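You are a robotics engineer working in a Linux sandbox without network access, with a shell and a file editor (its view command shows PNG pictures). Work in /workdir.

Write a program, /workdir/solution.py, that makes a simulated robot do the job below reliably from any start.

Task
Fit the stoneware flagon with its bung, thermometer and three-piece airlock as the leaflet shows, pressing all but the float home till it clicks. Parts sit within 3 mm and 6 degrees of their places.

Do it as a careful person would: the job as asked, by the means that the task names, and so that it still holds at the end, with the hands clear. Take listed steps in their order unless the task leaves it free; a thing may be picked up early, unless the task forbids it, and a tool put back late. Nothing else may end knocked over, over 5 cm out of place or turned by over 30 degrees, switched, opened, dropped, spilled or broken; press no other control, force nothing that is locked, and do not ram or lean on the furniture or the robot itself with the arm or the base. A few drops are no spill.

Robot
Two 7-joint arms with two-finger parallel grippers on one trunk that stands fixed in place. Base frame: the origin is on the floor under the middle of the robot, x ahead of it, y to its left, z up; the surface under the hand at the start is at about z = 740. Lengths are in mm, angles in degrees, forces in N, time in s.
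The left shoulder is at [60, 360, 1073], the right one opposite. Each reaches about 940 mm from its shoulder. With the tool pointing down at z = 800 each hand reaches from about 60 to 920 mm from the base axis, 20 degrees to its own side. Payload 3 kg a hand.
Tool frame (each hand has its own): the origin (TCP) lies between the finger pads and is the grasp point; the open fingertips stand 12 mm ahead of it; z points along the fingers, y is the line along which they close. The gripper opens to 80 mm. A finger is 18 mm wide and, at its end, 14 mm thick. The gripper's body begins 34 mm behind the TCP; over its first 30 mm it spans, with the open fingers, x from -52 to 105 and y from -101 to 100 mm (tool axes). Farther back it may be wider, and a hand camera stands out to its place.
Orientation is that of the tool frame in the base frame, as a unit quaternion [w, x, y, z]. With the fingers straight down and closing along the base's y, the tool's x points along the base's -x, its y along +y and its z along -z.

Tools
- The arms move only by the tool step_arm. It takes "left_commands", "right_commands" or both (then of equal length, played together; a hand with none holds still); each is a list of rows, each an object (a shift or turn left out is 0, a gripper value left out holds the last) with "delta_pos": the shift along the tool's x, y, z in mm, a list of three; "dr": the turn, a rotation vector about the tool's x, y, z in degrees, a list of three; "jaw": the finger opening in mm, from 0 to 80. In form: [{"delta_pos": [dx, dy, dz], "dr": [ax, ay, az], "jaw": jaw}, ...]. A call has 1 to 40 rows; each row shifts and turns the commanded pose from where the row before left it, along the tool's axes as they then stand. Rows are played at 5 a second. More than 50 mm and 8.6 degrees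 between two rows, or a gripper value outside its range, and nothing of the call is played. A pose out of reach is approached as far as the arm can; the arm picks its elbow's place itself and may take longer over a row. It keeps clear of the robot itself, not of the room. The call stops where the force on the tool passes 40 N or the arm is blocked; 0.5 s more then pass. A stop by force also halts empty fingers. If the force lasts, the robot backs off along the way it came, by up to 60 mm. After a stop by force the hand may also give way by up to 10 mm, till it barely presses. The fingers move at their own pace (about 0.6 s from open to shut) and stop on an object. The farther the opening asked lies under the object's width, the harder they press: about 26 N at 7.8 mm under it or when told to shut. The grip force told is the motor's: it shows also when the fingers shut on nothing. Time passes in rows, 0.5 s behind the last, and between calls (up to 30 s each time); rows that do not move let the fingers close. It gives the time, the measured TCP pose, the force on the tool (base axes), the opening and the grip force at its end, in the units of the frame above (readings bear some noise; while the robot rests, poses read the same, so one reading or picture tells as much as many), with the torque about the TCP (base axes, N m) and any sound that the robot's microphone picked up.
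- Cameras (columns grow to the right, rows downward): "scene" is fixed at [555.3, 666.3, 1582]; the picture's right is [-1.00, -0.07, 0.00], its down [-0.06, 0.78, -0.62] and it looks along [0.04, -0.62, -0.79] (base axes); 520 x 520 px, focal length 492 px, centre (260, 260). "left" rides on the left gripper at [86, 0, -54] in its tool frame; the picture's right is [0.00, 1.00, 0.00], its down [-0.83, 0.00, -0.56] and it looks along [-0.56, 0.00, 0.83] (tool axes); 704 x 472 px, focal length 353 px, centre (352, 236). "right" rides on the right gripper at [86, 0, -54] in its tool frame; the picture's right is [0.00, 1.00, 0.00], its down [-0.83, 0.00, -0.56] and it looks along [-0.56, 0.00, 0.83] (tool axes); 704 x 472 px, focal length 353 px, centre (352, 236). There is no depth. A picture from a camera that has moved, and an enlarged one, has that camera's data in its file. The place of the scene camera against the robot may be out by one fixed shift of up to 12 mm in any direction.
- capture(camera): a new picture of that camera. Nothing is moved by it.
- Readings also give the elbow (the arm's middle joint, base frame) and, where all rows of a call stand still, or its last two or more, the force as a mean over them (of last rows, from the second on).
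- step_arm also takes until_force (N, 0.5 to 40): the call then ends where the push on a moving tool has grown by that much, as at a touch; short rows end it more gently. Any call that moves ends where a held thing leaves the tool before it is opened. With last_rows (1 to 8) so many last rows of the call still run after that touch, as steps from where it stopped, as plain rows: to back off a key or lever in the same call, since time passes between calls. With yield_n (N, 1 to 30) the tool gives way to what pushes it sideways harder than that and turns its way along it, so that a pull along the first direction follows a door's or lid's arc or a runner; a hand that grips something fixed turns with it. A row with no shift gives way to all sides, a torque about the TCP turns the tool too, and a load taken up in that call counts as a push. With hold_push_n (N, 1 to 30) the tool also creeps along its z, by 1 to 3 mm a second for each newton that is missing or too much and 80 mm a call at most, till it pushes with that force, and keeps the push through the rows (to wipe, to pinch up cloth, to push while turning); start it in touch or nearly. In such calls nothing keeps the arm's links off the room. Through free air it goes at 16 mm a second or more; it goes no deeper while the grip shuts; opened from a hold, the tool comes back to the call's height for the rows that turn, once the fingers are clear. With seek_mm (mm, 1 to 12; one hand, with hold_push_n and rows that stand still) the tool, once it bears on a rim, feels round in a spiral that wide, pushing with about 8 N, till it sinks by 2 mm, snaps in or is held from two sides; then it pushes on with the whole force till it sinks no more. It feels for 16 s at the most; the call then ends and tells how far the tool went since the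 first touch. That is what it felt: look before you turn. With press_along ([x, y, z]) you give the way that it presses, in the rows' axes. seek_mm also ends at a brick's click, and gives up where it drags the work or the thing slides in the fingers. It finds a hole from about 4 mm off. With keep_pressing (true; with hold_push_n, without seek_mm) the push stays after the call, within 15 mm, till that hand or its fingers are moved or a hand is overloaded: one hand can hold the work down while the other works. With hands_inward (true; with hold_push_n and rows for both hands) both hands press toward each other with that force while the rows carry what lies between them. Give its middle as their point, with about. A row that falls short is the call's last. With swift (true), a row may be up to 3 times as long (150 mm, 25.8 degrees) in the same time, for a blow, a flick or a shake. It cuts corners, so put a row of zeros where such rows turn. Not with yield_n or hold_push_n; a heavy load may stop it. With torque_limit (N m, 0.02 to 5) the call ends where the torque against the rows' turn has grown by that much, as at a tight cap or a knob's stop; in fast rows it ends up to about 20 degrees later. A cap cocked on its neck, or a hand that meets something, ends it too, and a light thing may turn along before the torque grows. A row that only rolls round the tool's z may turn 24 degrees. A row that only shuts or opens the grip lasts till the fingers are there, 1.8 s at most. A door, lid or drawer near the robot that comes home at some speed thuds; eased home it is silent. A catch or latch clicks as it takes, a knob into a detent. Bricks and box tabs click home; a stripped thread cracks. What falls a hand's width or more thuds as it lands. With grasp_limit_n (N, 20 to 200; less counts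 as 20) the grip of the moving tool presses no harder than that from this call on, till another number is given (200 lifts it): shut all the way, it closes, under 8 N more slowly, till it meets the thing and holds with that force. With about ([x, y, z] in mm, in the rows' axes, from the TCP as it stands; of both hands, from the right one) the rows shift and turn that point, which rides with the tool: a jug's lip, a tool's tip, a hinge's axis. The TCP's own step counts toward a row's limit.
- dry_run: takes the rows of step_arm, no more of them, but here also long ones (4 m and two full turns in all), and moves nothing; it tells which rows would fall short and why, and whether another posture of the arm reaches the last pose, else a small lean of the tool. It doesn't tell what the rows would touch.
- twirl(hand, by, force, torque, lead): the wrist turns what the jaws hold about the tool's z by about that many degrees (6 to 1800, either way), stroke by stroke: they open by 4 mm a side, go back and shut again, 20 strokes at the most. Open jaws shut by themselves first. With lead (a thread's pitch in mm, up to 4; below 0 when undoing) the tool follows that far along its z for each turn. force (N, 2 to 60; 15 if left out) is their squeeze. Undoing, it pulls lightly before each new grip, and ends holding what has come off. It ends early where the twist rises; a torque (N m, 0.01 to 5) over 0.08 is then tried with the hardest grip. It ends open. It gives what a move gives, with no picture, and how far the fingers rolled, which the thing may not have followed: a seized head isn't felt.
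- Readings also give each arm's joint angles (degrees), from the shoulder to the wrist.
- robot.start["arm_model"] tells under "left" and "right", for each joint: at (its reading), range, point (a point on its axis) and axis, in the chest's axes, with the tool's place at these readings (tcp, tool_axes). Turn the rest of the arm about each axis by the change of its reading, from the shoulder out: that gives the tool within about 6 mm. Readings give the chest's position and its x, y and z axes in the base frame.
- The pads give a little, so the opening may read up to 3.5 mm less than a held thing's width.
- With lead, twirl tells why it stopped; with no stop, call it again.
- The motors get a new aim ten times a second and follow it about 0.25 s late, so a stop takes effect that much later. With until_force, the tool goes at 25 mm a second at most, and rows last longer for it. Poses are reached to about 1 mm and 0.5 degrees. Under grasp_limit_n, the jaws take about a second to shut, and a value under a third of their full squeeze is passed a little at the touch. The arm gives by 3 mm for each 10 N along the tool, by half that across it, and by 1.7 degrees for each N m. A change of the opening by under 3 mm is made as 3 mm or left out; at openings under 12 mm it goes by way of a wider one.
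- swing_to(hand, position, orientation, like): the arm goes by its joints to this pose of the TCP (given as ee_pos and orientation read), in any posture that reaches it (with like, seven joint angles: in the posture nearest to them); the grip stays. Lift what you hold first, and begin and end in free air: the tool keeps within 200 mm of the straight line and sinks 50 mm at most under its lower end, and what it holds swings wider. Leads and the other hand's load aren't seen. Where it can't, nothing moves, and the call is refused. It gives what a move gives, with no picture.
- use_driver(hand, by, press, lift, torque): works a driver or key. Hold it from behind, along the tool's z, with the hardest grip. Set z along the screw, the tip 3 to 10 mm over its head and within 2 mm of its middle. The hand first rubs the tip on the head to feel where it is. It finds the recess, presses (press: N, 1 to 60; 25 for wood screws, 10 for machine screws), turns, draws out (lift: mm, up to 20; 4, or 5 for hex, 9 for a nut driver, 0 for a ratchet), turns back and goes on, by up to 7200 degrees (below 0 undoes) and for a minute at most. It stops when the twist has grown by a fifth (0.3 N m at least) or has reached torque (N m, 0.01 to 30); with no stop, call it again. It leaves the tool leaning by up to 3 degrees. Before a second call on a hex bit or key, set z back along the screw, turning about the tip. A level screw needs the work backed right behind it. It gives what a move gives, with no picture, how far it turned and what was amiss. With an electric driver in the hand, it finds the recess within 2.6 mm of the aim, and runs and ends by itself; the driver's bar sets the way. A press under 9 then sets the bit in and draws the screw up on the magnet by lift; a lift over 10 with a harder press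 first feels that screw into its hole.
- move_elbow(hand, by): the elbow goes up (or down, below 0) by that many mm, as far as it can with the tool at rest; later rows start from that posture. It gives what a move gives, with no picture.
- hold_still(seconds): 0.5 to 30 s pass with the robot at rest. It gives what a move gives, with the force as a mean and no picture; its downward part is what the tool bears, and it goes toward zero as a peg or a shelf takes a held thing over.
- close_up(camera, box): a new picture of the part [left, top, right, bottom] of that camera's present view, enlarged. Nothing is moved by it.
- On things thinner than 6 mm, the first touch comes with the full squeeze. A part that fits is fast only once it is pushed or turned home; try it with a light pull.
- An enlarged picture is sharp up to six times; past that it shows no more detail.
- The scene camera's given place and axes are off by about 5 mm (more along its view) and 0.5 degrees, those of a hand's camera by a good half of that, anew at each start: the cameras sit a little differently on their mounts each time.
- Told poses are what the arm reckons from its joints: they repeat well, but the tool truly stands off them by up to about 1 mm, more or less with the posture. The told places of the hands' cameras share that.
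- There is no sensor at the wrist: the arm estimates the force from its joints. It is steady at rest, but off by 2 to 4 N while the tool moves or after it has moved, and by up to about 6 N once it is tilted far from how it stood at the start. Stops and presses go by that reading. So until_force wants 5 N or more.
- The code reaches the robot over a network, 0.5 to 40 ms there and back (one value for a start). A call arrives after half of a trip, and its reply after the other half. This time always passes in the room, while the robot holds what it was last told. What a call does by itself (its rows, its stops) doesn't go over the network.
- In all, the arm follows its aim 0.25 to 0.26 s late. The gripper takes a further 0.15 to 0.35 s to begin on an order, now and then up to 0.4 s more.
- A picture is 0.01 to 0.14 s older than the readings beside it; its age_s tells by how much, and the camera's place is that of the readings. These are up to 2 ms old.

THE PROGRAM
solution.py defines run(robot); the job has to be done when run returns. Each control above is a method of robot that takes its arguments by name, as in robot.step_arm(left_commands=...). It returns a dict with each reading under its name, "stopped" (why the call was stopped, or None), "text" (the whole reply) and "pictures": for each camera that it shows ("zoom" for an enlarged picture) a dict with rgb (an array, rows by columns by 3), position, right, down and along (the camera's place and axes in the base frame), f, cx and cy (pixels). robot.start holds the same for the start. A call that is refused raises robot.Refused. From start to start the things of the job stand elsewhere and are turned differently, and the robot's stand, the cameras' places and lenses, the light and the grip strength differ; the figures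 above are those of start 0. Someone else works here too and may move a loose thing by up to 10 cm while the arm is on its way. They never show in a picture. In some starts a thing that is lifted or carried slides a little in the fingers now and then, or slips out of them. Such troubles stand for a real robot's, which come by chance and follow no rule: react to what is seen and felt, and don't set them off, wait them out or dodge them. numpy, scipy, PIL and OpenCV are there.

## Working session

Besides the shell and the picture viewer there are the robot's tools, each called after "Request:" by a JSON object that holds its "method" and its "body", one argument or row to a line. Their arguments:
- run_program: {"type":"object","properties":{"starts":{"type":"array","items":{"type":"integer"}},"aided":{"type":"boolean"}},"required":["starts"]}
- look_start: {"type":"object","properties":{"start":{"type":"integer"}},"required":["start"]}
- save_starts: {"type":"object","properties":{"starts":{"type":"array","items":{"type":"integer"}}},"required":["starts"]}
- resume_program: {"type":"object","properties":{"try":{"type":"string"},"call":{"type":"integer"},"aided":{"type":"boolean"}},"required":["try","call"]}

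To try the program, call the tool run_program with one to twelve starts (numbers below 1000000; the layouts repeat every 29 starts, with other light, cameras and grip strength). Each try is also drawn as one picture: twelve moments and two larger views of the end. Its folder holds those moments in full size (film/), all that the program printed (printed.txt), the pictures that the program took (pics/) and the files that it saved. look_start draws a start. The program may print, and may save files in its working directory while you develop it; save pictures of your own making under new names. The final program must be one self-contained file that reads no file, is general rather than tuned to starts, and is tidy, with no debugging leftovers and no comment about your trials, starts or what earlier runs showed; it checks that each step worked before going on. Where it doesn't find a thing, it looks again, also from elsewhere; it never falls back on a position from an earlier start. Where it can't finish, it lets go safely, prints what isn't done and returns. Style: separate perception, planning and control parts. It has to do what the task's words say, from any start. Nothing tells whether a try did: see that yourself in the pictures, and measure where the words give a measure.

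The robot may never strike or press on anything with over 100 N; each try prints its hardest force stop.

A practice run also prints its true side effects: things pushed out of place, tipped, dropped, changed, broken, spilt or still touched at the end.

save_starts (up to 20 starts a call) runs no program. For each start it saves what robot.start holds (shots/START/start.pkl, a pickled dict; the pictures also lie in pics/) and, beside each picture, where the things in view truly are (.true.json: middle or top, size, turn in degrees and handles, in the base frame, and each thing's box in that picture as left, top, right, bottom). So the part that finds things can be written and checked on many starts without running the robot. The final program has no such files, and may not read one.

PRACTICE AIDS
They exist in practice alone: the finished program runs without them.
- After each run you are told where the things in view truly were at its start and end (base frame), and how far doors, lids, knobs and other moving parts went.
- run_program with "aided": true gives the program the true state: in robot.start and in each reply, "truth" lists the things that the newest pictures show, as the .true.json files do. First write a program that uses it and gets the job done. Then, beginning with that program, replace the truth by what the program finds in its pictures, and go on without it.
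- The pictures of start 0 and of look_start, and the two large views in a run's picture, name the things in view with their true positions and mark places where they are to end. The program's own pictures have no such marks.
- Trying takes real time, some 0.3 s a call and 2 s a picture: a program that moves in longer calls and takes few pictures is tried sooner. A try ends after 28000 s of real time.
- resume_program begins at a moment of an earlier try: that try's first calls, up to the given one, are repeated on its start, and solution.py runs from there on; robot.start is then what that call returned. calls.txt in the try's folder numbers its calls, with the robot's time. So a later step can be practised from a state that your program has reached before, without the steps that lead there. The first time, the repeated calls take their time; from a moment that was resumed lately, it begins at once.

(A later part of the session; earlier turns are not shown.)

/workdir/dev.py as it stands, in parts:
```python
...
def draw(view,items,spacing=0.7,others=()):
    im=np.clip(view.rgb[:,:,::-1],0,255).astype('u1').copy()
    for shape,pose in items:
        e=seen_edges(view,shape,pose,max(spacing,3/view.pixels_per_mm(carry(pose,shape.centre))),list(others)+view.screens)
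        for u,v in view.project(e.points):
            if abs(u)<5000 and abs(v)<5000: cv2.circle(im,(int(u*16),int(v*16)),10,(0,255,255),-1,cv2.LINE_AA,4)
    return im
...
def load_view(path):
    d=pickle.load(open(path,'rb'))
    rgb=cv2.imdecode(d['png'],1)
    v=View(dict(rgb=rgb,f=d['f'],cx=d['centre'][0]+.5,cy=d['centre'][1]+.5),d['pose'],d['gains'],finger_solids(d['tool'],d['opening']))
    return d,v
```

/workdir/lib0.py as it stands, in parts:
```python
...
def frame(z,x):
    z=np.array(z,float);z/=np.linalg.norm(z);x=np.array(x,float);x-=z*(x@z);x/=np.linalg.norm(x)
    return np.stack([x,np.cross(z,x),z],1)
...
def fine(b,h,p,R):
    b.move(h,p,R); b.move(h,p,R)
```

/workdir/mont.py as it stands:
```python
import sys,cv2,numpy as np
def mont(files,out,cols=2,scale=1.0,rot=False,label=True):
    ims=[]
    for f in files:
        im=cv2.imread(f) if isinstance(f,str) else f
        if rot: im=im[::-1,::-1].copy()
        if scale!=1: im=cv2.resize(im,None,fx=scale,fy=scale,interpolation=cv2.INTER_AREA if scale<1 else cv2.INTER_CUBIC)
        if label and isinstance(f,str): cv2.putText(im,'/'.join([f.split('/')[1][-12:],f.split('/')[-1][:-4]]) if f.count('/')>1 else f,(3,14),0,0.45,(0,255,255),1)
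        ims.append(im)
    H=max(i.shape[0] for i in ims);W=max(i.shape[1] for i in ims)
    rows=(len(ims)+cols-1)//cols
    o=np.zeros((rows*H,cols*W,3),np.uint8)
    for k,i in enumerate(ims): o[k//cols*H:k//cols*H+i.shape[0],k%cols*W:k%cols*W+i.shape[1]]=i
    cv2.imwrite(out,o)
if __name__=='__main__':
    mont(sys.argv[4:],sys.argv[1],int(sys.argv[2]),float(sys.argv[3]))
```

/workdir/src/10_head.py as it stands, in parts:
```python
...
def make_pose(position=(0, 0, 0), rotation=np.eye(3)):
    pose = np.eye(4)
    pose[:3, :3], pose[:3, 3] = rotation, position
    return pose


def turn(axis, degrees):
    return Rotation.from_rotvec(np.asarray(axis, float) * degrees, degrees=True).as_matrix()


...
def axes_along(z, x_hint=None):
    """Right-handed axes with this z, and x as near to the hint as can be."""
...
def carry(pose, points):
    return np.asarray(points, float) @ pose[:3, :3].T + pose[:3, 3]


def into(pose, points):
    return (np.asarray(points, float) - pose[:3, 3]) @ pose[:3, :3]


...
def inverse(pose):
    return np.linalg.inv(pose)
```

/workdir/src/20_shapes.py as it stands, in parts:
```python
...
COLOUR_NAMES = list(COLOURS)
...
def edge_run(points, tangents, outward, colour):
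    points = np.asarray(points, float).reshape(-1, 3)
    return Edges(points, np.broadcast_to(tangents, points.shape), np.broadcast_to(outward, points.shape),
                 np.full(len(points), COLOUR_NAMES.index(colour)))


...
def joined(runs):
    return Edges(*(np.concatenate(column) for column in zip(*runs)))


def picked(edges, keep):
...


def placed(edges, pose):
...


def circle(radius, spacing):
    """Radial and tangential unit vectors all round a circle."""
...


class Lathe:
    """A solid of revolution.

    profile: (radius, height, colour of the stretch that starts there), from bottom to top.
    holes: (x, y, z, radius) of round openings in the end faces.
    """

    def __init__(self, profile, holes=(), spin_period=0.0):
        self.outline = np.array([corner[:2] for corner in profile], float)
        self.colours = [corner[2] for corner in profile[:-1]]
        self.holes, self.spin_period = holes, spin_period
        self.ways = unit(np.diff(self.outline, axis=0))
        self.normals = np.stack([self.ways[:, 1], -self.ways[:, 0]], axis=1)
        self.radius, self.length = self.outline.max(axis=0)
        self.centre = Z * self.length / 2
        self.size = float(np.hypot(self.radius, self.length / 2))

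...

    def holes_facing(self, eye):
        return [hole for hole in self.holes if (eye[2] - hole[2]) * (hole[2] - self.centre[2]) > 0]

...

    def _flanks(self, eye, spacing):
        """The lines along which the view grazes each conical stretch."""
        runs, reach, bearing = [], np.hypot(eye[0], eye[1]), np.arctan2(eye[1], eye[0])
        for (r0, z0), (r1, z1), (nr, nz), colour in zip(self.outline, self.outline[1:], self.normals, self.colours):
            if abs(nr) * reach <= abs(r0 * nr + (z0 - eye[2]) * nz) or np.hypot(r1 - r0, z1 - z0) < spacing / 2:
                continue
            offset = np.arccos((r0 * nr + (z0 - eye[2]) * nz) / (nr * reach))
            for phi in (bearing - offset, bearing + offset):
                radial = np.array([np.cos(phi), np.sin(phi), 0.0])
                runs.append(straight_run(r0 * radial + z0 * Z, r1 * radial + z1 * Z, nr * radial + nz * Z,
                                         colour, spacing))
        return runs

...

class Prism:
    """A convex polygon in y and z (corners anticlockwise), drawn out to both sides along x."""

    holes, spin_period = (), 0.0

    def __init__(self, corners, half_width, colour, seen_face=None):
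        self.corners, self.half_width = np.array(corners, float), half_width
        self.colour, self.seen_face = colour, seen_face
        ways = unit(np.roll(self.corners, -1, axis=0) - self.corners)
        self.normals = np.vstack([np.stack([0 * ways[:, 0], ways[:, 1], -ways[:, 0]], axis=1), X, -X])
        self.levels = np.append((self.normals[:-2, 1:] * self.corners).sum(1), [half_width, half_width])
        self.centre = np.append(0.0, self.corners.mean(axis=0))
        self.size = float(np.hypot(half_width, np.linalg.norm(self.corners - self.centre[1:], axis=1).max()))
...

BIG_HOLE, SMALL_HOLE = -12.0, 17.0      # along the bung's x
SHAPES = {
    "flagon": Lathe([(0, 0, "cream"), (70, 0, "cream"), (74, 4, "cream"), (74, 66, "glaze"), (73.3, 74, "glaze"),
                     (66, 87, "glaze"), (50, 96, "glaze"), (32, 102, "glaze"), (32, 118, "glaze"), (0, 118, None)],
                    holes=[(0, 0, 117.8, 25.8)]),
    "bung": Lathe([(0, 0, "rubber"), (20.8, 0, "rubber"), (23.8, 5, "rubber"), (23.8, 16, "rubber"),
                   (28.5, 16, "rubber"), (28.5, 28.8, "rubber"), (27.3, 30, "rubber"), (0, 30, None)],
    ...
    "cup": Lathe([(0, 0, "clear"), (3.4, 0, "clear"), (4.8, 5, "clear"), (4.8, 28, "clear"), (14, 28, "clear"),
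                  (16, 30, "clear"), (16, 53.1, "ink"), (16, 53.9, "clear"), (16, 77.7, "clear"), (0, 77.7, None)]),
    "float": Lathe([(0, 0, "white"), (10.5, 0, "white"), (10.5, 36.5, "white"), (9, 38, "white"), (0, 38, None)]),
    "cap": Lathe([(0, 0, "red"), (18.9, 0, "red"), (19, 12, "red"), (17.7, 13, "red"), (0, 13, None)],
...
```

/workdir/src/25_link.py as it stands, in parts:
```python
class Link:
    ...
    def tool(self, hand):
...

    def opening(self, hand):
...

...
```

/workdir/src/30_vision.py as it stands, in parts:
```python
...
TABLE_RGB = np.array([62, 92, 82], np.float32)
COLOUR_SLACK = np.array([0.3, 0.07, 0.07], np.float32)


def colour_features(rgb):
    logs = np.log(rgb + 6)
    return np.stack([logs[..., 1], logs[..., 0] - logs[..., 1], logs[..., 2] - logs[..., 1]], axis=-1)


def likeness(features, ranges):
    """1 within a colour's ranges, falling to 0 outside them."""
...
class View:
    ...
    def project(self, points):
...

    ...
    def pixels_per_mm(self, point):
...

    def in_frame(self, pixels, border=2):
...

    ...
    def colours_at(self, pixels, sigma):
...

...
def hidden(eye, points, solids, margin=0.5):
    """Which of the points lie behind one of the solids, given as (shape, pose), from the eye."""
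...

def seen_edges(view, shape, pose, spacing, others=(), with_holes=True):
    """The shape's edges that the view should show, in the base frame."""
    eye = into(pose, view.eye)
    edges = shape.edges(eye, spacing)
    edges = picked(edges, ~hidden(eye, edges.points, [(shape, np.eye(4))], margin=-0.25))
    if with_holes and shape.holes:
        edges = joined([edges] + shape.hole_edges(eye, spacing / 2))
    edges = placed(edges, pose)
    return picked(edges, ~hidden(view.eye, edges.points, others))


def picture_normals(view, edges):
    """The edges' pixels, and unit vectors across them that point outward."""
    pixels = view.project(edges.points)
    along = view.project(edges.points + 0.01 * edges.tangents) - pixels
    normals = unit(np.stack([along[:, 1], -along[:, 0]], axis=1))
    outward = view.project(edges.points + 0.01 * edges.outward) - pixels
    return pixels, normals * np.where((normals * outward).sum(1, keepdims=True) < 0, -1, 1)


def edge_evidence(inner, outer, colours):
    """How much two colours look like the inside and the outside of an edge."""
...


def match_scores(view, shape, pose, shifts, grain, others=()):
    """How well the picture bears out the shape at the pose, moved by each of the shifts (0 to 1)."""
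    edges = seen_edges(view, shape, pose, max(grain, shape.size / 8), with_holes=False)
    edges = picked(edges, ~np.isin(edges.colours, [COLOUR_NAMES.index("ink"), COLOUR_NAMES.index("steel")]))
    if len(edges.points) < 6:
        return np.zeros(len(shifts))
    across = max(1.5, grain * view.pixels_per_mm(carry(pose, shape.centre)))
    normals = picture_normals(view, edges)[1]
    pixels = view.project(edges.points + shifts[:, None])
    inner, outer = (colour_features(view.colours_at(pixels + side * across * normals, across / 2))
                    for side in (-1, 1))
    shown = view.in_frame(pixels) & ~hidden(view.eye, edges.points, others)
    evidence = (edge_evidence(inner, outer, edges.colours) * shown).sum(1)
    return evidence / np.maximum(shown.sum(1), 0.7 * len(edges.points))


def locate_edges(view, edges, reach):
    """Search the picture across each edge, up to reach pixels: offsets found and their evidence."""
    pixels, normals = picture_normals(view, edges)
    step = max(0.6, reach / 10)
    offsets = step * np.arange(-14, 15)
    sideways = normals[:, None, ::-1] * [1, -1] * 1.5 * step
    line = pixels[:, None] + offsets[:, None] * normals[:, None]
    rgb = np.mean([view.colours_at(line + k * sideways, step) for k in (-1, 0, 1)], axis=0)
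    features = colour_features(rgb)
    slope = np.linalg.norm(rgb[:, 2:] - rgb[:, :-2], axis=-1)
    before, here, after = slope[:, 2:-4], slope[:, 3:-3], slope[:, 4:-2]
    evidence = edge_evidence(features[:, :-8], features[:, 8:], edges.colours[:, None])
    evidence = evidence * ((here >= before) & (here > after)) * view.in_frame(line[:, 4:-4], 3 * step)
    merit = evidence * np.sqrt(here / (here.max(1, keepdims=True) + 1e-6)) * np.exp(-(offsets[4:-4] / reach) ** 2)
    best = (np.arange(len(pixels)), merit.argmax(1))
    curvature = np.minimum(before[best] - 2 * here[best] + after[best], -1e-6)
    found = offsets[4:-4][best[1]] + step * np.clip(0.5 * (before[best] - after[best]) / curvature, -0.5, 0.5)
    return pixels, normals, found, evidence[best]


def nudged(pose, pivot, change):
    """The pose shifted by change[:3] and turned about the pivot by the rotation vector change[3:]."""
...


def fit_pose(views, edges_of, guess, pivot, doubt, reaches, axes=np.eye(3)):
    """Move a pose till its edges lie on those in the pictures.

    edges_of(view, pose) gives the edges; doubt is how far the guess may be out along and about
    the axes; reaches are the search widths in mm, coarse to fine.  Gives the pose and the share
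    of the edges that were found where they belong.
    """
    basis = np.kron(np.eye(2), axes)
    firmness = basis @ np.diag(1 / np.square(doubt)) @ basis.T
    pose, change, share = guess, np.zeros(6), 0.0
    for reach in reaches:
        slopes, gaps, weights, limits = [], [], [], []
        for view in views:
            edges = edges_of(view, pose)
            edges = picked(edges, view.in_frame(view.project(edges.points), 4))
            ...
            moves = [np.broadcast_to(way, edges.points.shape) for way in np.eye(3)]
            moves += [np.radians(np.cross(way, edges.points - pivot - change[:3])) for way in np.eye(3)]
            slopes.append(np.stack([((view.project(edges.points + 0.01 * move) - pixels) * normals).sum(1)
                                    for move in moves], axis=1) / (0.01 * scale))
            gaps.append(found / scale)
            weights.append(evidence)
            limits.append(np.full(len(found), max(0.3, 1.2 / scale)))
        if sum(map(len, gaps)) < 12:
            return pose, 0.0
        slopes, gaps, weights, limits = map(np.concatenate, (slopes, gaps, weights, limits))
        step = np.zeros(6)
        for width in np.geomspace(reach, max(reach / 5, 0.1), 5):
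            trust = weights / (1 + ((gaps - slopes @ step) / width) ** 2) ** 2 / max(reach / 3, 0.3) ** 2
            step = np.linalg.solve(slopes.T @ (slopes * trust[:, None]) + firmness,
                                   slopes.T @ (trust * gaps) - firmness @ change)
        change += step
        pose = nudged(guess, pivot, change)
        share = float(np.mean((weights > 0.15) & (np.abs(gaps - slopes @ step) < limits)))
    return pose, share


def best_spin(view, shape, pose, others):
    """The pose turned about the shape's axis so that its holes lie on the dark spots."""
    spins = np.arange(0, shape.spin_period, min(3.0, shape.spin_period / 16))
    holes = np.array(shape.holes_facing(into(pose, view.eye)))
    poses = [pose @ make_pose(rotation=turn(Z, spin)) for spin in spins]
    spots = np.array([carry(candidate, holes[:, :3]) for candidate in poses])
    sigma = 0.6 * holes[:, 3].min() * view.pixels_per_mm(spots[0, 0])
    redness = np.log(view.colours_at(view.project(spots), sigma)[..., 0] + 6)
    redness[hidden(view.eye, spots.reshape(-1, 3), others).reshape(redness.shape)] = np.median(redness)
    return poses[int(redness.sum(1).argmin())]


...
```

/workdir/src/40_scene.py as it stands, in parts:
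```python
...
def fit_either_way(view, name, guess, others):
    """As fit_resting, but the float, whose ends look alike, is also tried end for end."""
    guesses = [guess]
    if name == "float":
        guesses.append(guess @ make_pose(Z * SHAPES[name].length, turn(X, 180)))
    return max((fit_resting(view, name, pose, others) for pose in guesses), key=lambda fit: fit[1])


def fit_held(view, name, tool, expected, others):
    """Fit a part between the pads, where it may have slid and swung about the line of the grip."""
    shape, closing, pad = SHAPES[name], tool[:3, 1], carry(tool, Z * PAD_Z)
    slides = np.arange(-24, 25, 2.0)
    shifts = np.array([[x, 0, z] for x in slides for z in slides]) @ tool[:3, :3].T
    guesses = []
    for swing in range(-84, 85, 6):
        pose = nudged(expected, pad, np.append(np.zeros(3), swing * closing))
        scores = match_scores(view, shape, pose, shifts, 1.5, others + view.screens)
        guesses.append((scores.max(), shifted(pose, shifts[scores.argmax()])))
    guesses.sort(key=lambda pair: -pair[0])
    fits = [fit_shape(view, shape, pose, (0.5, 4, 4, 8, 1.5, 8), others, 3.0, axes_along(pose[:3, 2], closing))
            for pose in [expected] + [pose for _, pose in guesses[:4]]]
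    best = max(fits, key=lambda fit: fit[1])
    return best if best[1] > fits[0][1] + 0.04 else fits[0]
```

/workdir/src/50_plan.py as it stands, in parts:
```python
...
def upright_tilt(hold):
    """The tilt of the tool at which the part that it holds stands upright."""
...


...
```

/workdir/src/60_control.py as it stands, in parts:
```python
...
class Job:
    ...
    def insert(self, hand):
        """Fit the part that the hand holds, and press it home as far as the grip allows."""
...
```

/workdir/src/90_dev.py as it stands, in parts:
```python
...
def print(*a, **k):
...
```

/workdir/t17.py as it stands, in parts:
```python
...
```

View /workdir/v/m.png

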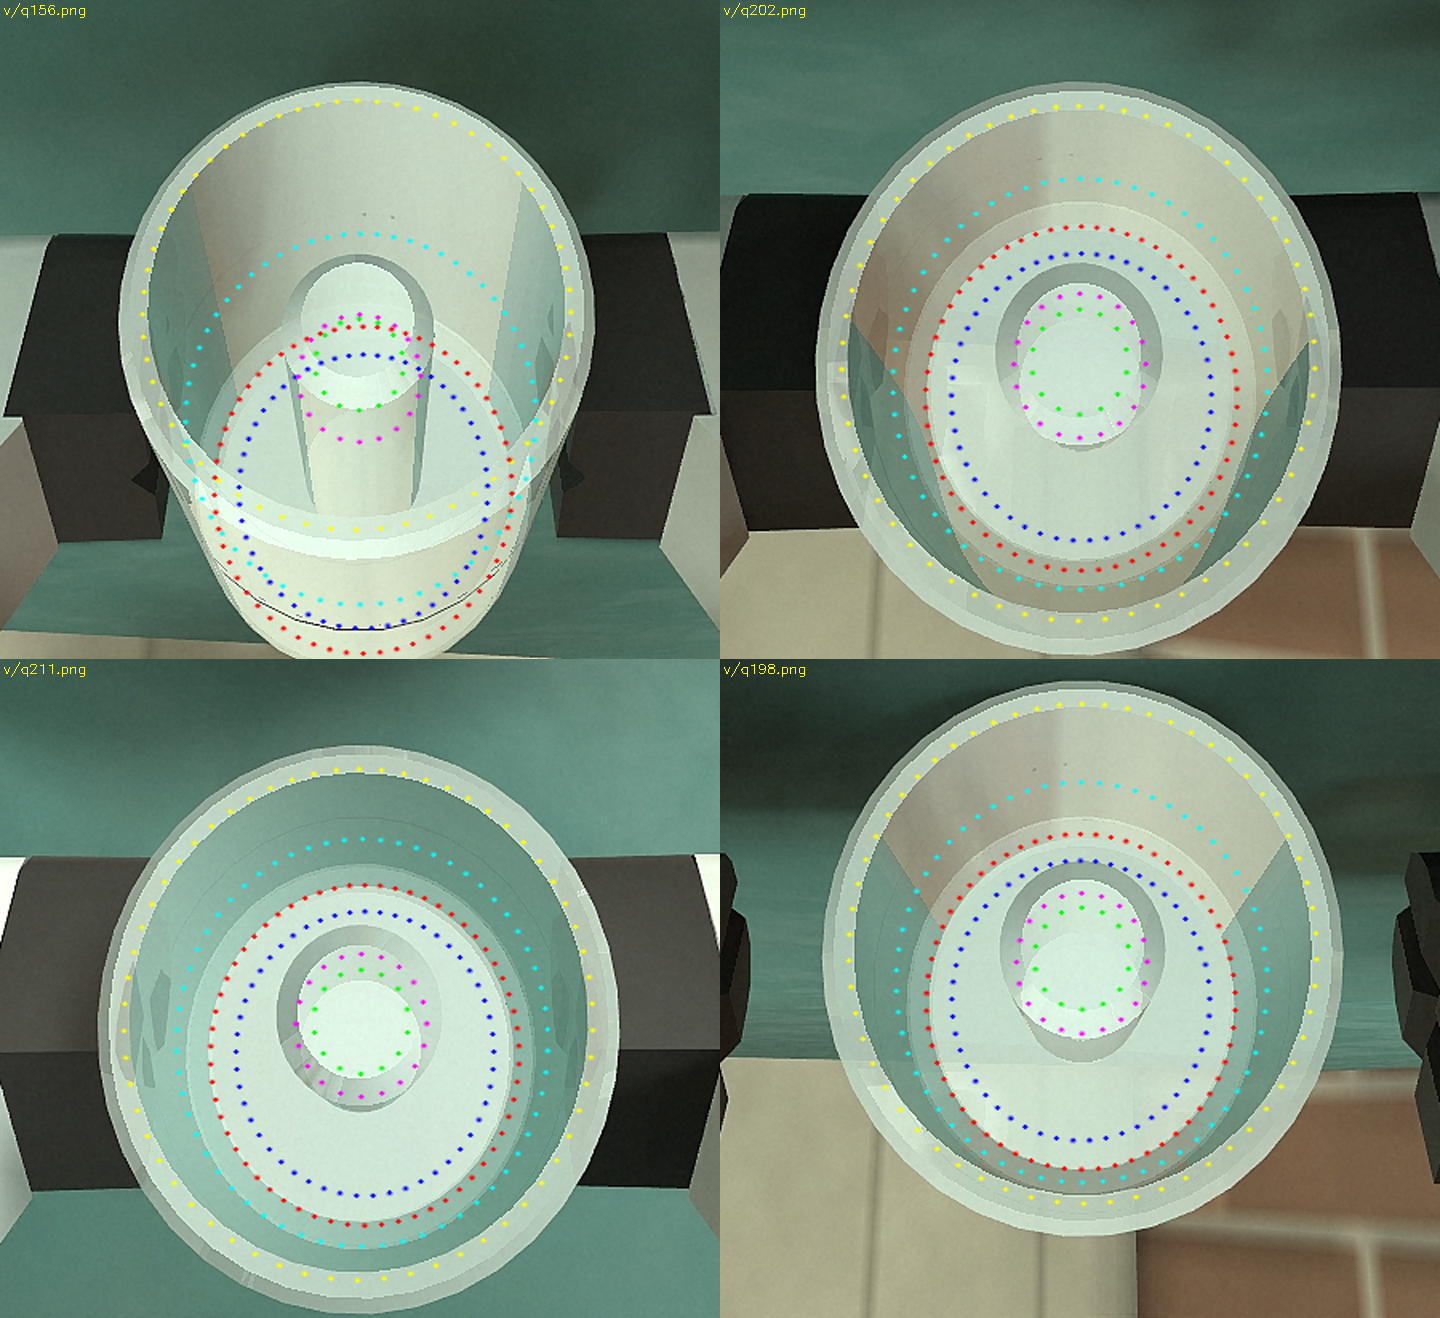

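```bash
cd /workdir && python3 t17.py "[(14.1,77.7),(14,30),(16,32),(4,73),(5.5,70.5)]"; python3 mont.py v/m.png 2 1.3 v/q156.png v/q202.png v/q211.png v/q198.png
```

```text
(no output)
```

View /workdir/v/m.png

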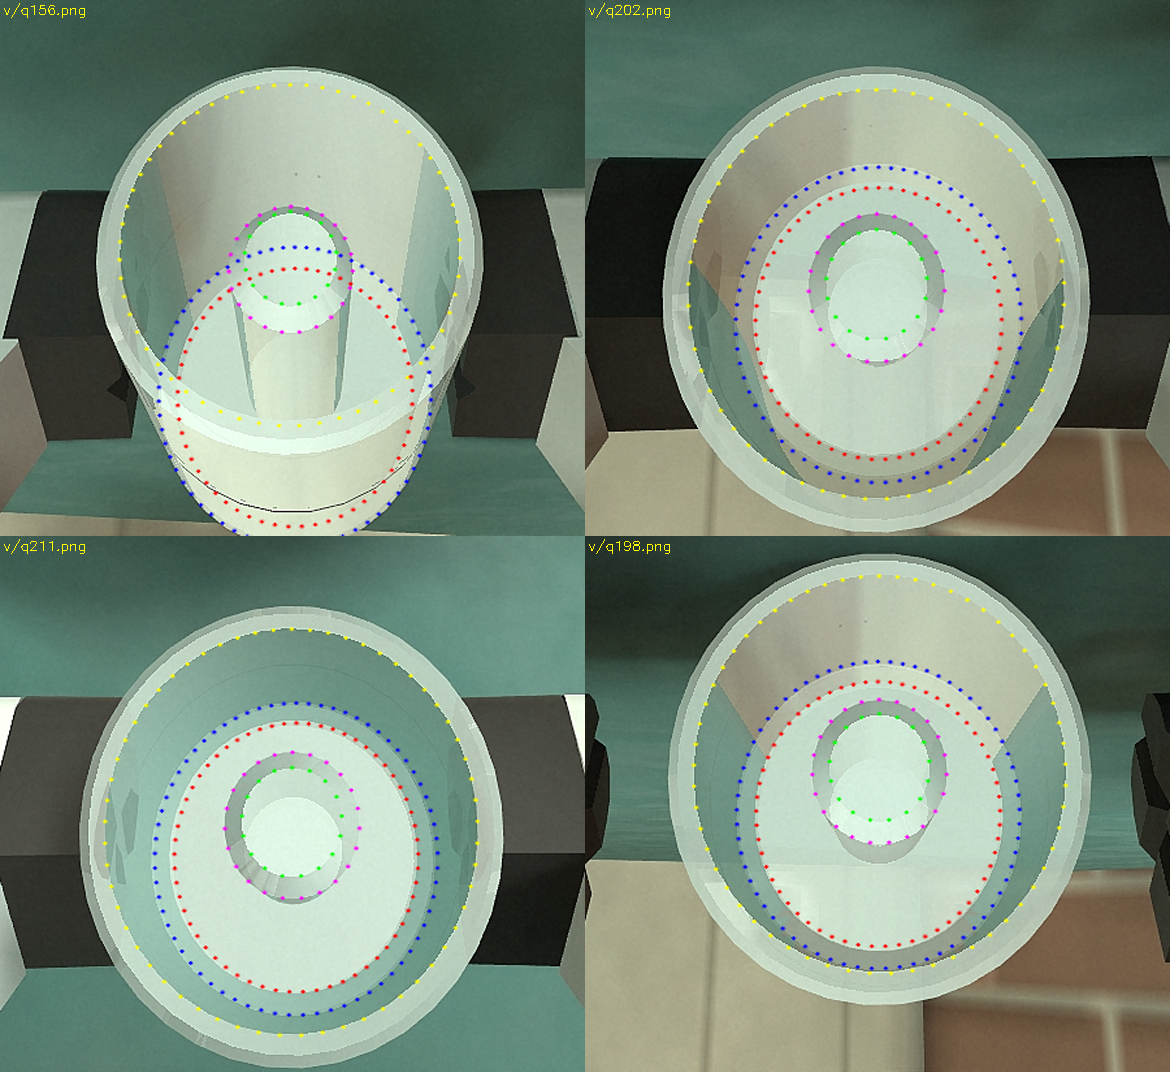

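```bash
cd /workdir && python3 - <<'E'
def edit(path, pairs):
    s=open(path).read()
    for a,b in pairs:
        assert s.count(a)==1,(path,a,s.count(a))
        s=s.replace(a,b)
    open(path,'w').write(s)
open('ed.py','w').write('''def edit(path, pairs):
    path='/workdir/src/'+path
    s=open(path).read()
    for a,b in pairs:
        assert s.count(a)==1,(path,a,s.count(a))
        s=s.replace(a,b)
    open(path,'w').write(s)
def between(path, start, end, new):
    path='/workdir/src/'+path
    s=open(path).read()
    assert s.count(start)==1,(start,s.count(start))
    i=s.index(start); j=len(s) if end is None else s.index(end,i+1)
    open(path,'w').write(s[:i]+new+s[j:])
''')
E
python3 - <<'E'
import sys; sys.path.insert(0,'/workdir')
from ed import *
edit('20_shapes.py',[
('''class Lathe:
    """A solid of revolution.
''','''class Solid:
    spin_period = 0.0   # the least turn about its z that leaves its look unchanged; 0 if that is not searched for

    def members(self, pose):
        return [(self, pose)]

    def openings(self, eye, spacing):
        return []


class Lathe(Solid):
    """A solid of revolution.
'''),
('''    holes: (x, y, z, radius) of round openings in the end faces.
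''','''    holes: (x, y, z, radius) of round openings in the end faces.
    inside: (radius, height) of rings that are seen through the opening.
'''),
("def __init__(self, profile, holes=(), spin_period=0.0):","def __init__(self, profile, holes=(), inside=(), spin_period=0.0):"),
("self.holes, self.spin_period = holes, spin_period","self.holes, self.inside, self.spin_period = holes, inside, spin_period"),
('''class Prism:
    """A convex polygon in y and z (corners anticlockwise), drawn out to both sides along x."""

    holes, spin_period = (), 0.0
''','''class Prism(Solid):
    """A convex polygon in y and z (corners anticlockwise), drawn out to both sides along x."""
'''),
('''BIG_HOLE, SMALL_HOLE =''','''class Stack(Solid):
    """Solids that move as one, each given with its pose in the stack's frame."""

    spin_period = 360.0

    def __init__(self, solids):
        self.solids = solids
        self.centre = Z * self.hull()[:, 2].mean()
        self.size = max(shape.size for shape, _ in solids)

    def members(self, pose):
        return [(shape, pose @ offset) for shape, offset in self.solids]

    def hull(self):
        return np.vstack([carry(offset, shape.hull()) for shape, offset in self.solids])


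BIG_HOLE, SMALL_HOLE ='''),
('''(16, 77.7, "clear"), (0, 77.7, None)]),''','''(16, 77.7, "clear"), (0, 77.7, None)],
                 holes=[(0, 0, 77.7, 14.1)], inside=[(14, 30), (5.5, 70.5)]),'''),
('''(9, 38, "white"), (0, 38, None)]),''','''(9, 38, "white"), (0, 38, None)],
                   holes=[(0, 0, 0, 9.2)]),'''),
])
between('20_shapes.py','    def holes_facing(self, eye):','    def _flanks','''    def openings(self, eye, spacing):
        """The centre and the edges of each opening that faces the eye."""
        found = []
        for *centre, radius in self.holes:
            if (eye[2] - centre[2]) * (centre[2] - self.centre[2]) <= 0:
                continue
            radial, tangent = circle(radius, min(spacing, radius / 4))
            runs = [edge_run(centre + radius * radial, tangent, -radial, self.colours[-1])]
            for ring_radius, height in self.inside:
                radial, tangent = circle(ring_radius, spacing)
                points = ring_radius * radial + height * Z
                at_mouth = points + (eye - points) * (centre[2] - height) / (eye[2] - height)
                seen = np.linalg.norm(at_mouth - centre, axis=1) < radius - 0.5
                runs.append(edge_run(points[seen], tangent[seen], radial[seen], self.colours[-1]))
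            found.append((np.array(centre), joined(runs)))
        return found

''')
between('30_vision.py','def seen_edges(','def picture_normals','''def outline(view, shape, pose, spacing):
    """The edges that a single solid does not hide itself, in the base frame."""
    eye = into(pose, view.eye)
    edges = shape.edges(eye, spacing)
    return placed(picked(edges, ~hidden(eye, edges.points, [(shape, np.eye(4))], margin=-0.25)), pose)


def seen_edges(view, shape, pose, spacing, others=(), with_openings=True):
    """The shape's edges that the view should show, in the base frame."""
    members, runs = shape.members(pose), []
    for member, where in members:
        openings = member.openings(into(where, view.eye), spacing) if with_openings else []
        edges = joined([outline(view, member, where, spacing)] + [placed(rim, where) for _, rim in openings])
        screens = list(others) + [solid for solid in members if solid[0] is not member]
        runs.append(picked(edges, ~hidden(view.eye, edges.points, screens)))
    return joined(runs)


''')
between('30_vision.py','def match_scores(','def locate_edges','''def shifted_evidence(view, edges, shifts, grain):
    """For each shift and each edge point: the evidence for it, and whether it lies in the picture."""
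    across = max(1.5, grain * view.pixels_per_mm(edges.points.mean(axis=0)))
    normals = picture_normals(view, edges)[1]
    pixels = view.project(edges.points + shifts[:, None])
    inner, outer = (colour_features(view.colours_at(pixels + side * across * normals, across / 2))
                    for side in (-1, 1))
    shown = view.in_frame(pixels)
    return edge_evidence(inner, outer, edges.colours) * shown, shown


def match_scores(view, shape, pose, shifts, grain, others=(), with_openings=False):
    """How well the picture bears out the shape at the pose, moved by each of the shifts (0 to 1)."""
    edges = seen_edges(view, shape, pose, max(grain, shape.size / 8), with_openings=with_openings)
    edges = picked(edges, ~np.isin(edges.colours, [COLOUR_NAMES.index("ink"), COLOUR_NAMES.index("steel")]))
    if len(edges.points) < 6:
        return np.zeros(len(shifts))
    evidence, shown = shifted_evidence(view, edges, shifts, grain)
    free = ~hidden(view.eye, edges.points, others)
    return (evidence * free).sum(1) / np.maximum((shown & free).sum(1), 0.7 * len(edges.points))


''')
edit('30_vision.py',[
('''COLOUR_SLACK = np.array([0.3, 0.07, 0.07], np.float32)
''','''COLOUR_SLACK = np.array([0.3, 0.07, 0.07], np.float32)

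# A fitted pose, the share of its edge points that were found where they belong, and how many it has in view.
Fit = namedtuple("Fit", "pose share count")


def support(fit):
    return fit.count * (fit.share - 0.3)
'''),
('''the axes; reaches are the search widths in mm, coarse to fine.  Gives the pose and the share
    of the edges that were found where they belong.
''','''the axes; reaches are the search widths in mm, coarse to fine.
'''),
("            return pose, 0.0\n","            return Fit(pose, 0.0, 0)\n"),
("    return pose, share\n","    return Fit(pose, share, len(gaps))\n"),
])
between('30_vision.py','def best_spin(',None,'''def best_spin(view, shape, pose, spacing):
    """The pose turned about its z so that the holes and the parts that stand off the axis match best."""
    spins = np.linspace(0, shape.spin_period, 1 + round(shape.spin_period / 2.5))[:-1]
    poses = [pose @ make_pose(rotation=turn(Z, spin)) for spin in spins]
    marks, scores = [], np.zeros(len(poses))
    for member, where in shape.members(pose):
        marks.append((where[:3, 3], outline(view, member, where, spacing)))
        marks += [(carry(where, centre), placed(rim, where))
                  for centre, rim in member.openings(into(where, view.eye), spacing)]
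    for centre, edges in marks:
        if np.hypot(*into(pose, centre)[:2]) > 1 and len(edges.points):
            shifts = np.array([carry(spun, into(pose, centre)) for spun in poses]) - centre
            scores += shifted_evidence(view, edges, shifts, 0.8)[0].sum(1)
    as_before = np.minimum(spins, shape.spin_period - spins) < 8
    return poses[int(np.argmax(scores * (1 + 0.3 * as_before)))]


def fit_shape(view, shape, guess, doubt, others=(), reach=4.0, axes=np.eye(3)):
    """Fit a shape to one picture: coarsely first, then turned to its best spin and with all its detail."""
    others = list(others) + view.screens
    spacing = max(shape.size / 30, 2.5 / view.pixels_per_mm(carry(guess, shape.centre)))

    def fit(pose, reaches, with_openings):
        return fit_pose([view], lambda v, p: seen_edges(v, shape, p, spacing, others, with_openings), pose,
                        carry(pose, shape.centre), doubt, reaches, axes)

    pose = fit(guess, np.geomspace(reach, 1.0, 4), not shape.spin_period).pose
    if shape.spin_period:
        pose = best_spin(view, shape, pose, spacing)
    return fit(pose, (1.5, 0.8, 0.5, 0.5), True)


''')
edit('40_scene.py',[
("key=lambda fit: fit[1])\n\n\ndef fit_held","key=support)\n\n\ndef fit_held"),
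("shifts, 1.5, others + view.screens)","shifts, 1.5, others + view.screens, not shape.spin_period)"),
('''    best = max(fits, key=lambda fit: fit[1])
    return best if best[1] > fits[0][1] + 0.04 else fits[0]''','''    best = max(fits, key=support)
    return best if support(best) > support(fits[0]) + 0.05 * best.count else fits[0]'''),
])
E
cat > t18.py <<'E'
from dev import *
import sys
for n in (156,165,169,202,211,248):
    d,v=load_view(f'runs/016_start3/v{n:04d}.pkl'); tool=d['tool']
    base=d['guess']; others=[(SHAPES[k],p) for k,p in d['poses'].items()]
    out=[]
    for swing,sl in ((0,(0,0)),(8,(0,0)),(-8,(2,0)),(20,(0,4)),(-30,(5,-5))):
        exp=nudged(base,carry(tool,Z*3),np.append(tool[:3,:3]@[sl[0],0,sl[1]],swing*tool[:3,1]))
        t0=time.time(); f=fit_held(v,'cup',tool,exp,others); h=inverse(tool)@f.pose
        out.append(f"{f.share:.2f}/{f.count} {h[0,3]:.1f},{h[2,3]:.1f} {upright_tilt(h):.1f}")
    print(n,' | '.join(out),f'{time.time()-t0:.1f}s')
E
python3 t18.py
```

```text
156 0.68/294 -56.1,17.4 75.2 | 0.68/294 -56.1,17.4 75.2 | 0.67/293 -56.1,17.4 75.2 | 0.67/294 -56.1,17.4 75.2 | 0.68/294 -56.1,17.4 75.2 0.5s
165 0.73/294 -56.0,17.1 75.4 | 0.74/294 -56.0,17.1 75.4 | 0.73/294 -56.0,17.1 75.4 | 0.73/294 -56.0,17.1 75.4 | 0.73/294 -56.0,17.1 75.4 0.5s
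169 0.70/294 -56.0,17.2 75.3 | 0.70/294 -56.0,17.2 75.3 | 0.70/294 -56.0,17.2 75.3 | 0.70/294 -56.0,17.2 75.3 | 0.71/294 -56.0,17.2 75.3 0.5s
202 0.78/272 -56.2,22.6 68.3 | 0.79/271 -56.2,22.6 68.3 | 0.75/272 -56.3,22.2 68.7 | 0.78/272 -56.2,22.6 68.3 | 0.69/286 -41.9,46.0 47.3 0.5s
211 0.89/220 -53.3,29.9 62.0 | 0.80/262 -56.0,22.0 68.3 | 0.79/259 -56.0,21.9 68.3 | 0.74/280 -42.0,45.1 47.6 | 0.89/220 -53.2,29.9 62.0 0.5s
248 0.92/192 51.3,32.4 -60.2 | 0.92/190 51.3,32.4 -60.2 | 0.92/192 51.3,32.4 -60.2 | 0.93/190 51.3,32.4 -60.2 | 0.92/192 51.3,32.4 -60.2 0.5s
```

```bash
cd /workdir && sed -i 's/inside=\[(14, 30), (5.5, 70.5)\]/inside=[(14, 30), (16, 32), (5.5, 70.5), (4, 73)]/' src/20_shapes.py && python3 t18.py && cat > t19.py <<'E'
from dev import *
fs=[]
for n in (202,211):
    d,v=load_view(f'runs/016_start3/v{n:04d}.pkl'); tool=d['tool']
    for k,sw in enumerate((0,7)):
        exp=nudged(d['guess'],carry(d['guess'],Z*77),np.append(np.zeros(3),-sw*tool[:3,1]))
        f=fit_shape(v,SHAPES['cup'],exp,(0.5,4,4,8,1.5,8),[],3.0,axes_along(exp[:3,2],tool[:3,1]))
        print(n,sw,f.share,f.count,upright_tilt(inverse(tool)@f.pose))
        cv2.imwrite(f'v/q{n}{k}.png',draw(v,[(SHAPES['cup'],f.pose)])[60:,130:580]); fs.append(f'v/q{n}{k}.png')
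E
python3 t19.py; python3 mont.py v/m.png 2 1.3 v/q2020.png v/q2021.png v/q2110.png v/q2111.png
```

```text
156 0.63/344 -56.1,17.4 75.2 | 0.64/343 -56.1,17.4 75.2 | 0.61/344 -56.1,17.4 75.2 | 0.62/344 -56.1,17.4 75.2 | 0.63/344 -56.1,17.4 75.2 0.6s
165 0.69/344 -56.0,17.1 75.3 | 0.69/344 -56.0,17.1 75.3 | 0.69/344 -56.0,17.1 75.3 | 0.69/344 -56.0,17.1 75.3 | 0.69/344 -56.0,17.1 75.3 0.6s
169 0.69/343 -56.0,17.2 75.3 | 0.69/344 -56.0,17.2 75.3 | 0.69/343 -56.0,17.2 75.3 | 0.69/344 -56.0,17.2 75.3 | 0.69/343 -56.0,17.2 75.3 0.7s
202 0.73/310 -53.1,30.8 61.8 | 0.72/310 -53.1,30.8 61.8 | 0.59/283 -55.3,25.7 66.0 | 0.67/335 -56.2,22.5 68.4 | 0.57/345 -41.9,46.0 47.4 0.6s
211 0.87/310 -53.3,29.7 62.1 | 0.87/310 -53.3,29.7 62.1 | 0.87/310 -53.3,29.7 62.1 | 0.87/310 -53.3,29.7 62.1 | 0.87/310 -53.3,29.7 62.1 0.6s
248 0.92/192 51.3,32.4 -60.2 | 0.92/190 51.3,32.4 -60.2 | 0.92/192 51.3,32.4 -60.2 | 0.93/190 51.3,32.4 -60.2 | 0.92/192 51.3,32.4 -60.2 0.5s
202 0 0.7322580645161291 310 61.759467092647334
202 7 0.6867469879518072 332 68.30207341108773
211 0 0.8709677419354839 310 62.10390137999473
211 7 0.6820987654320988 324 68.2484717650179
```

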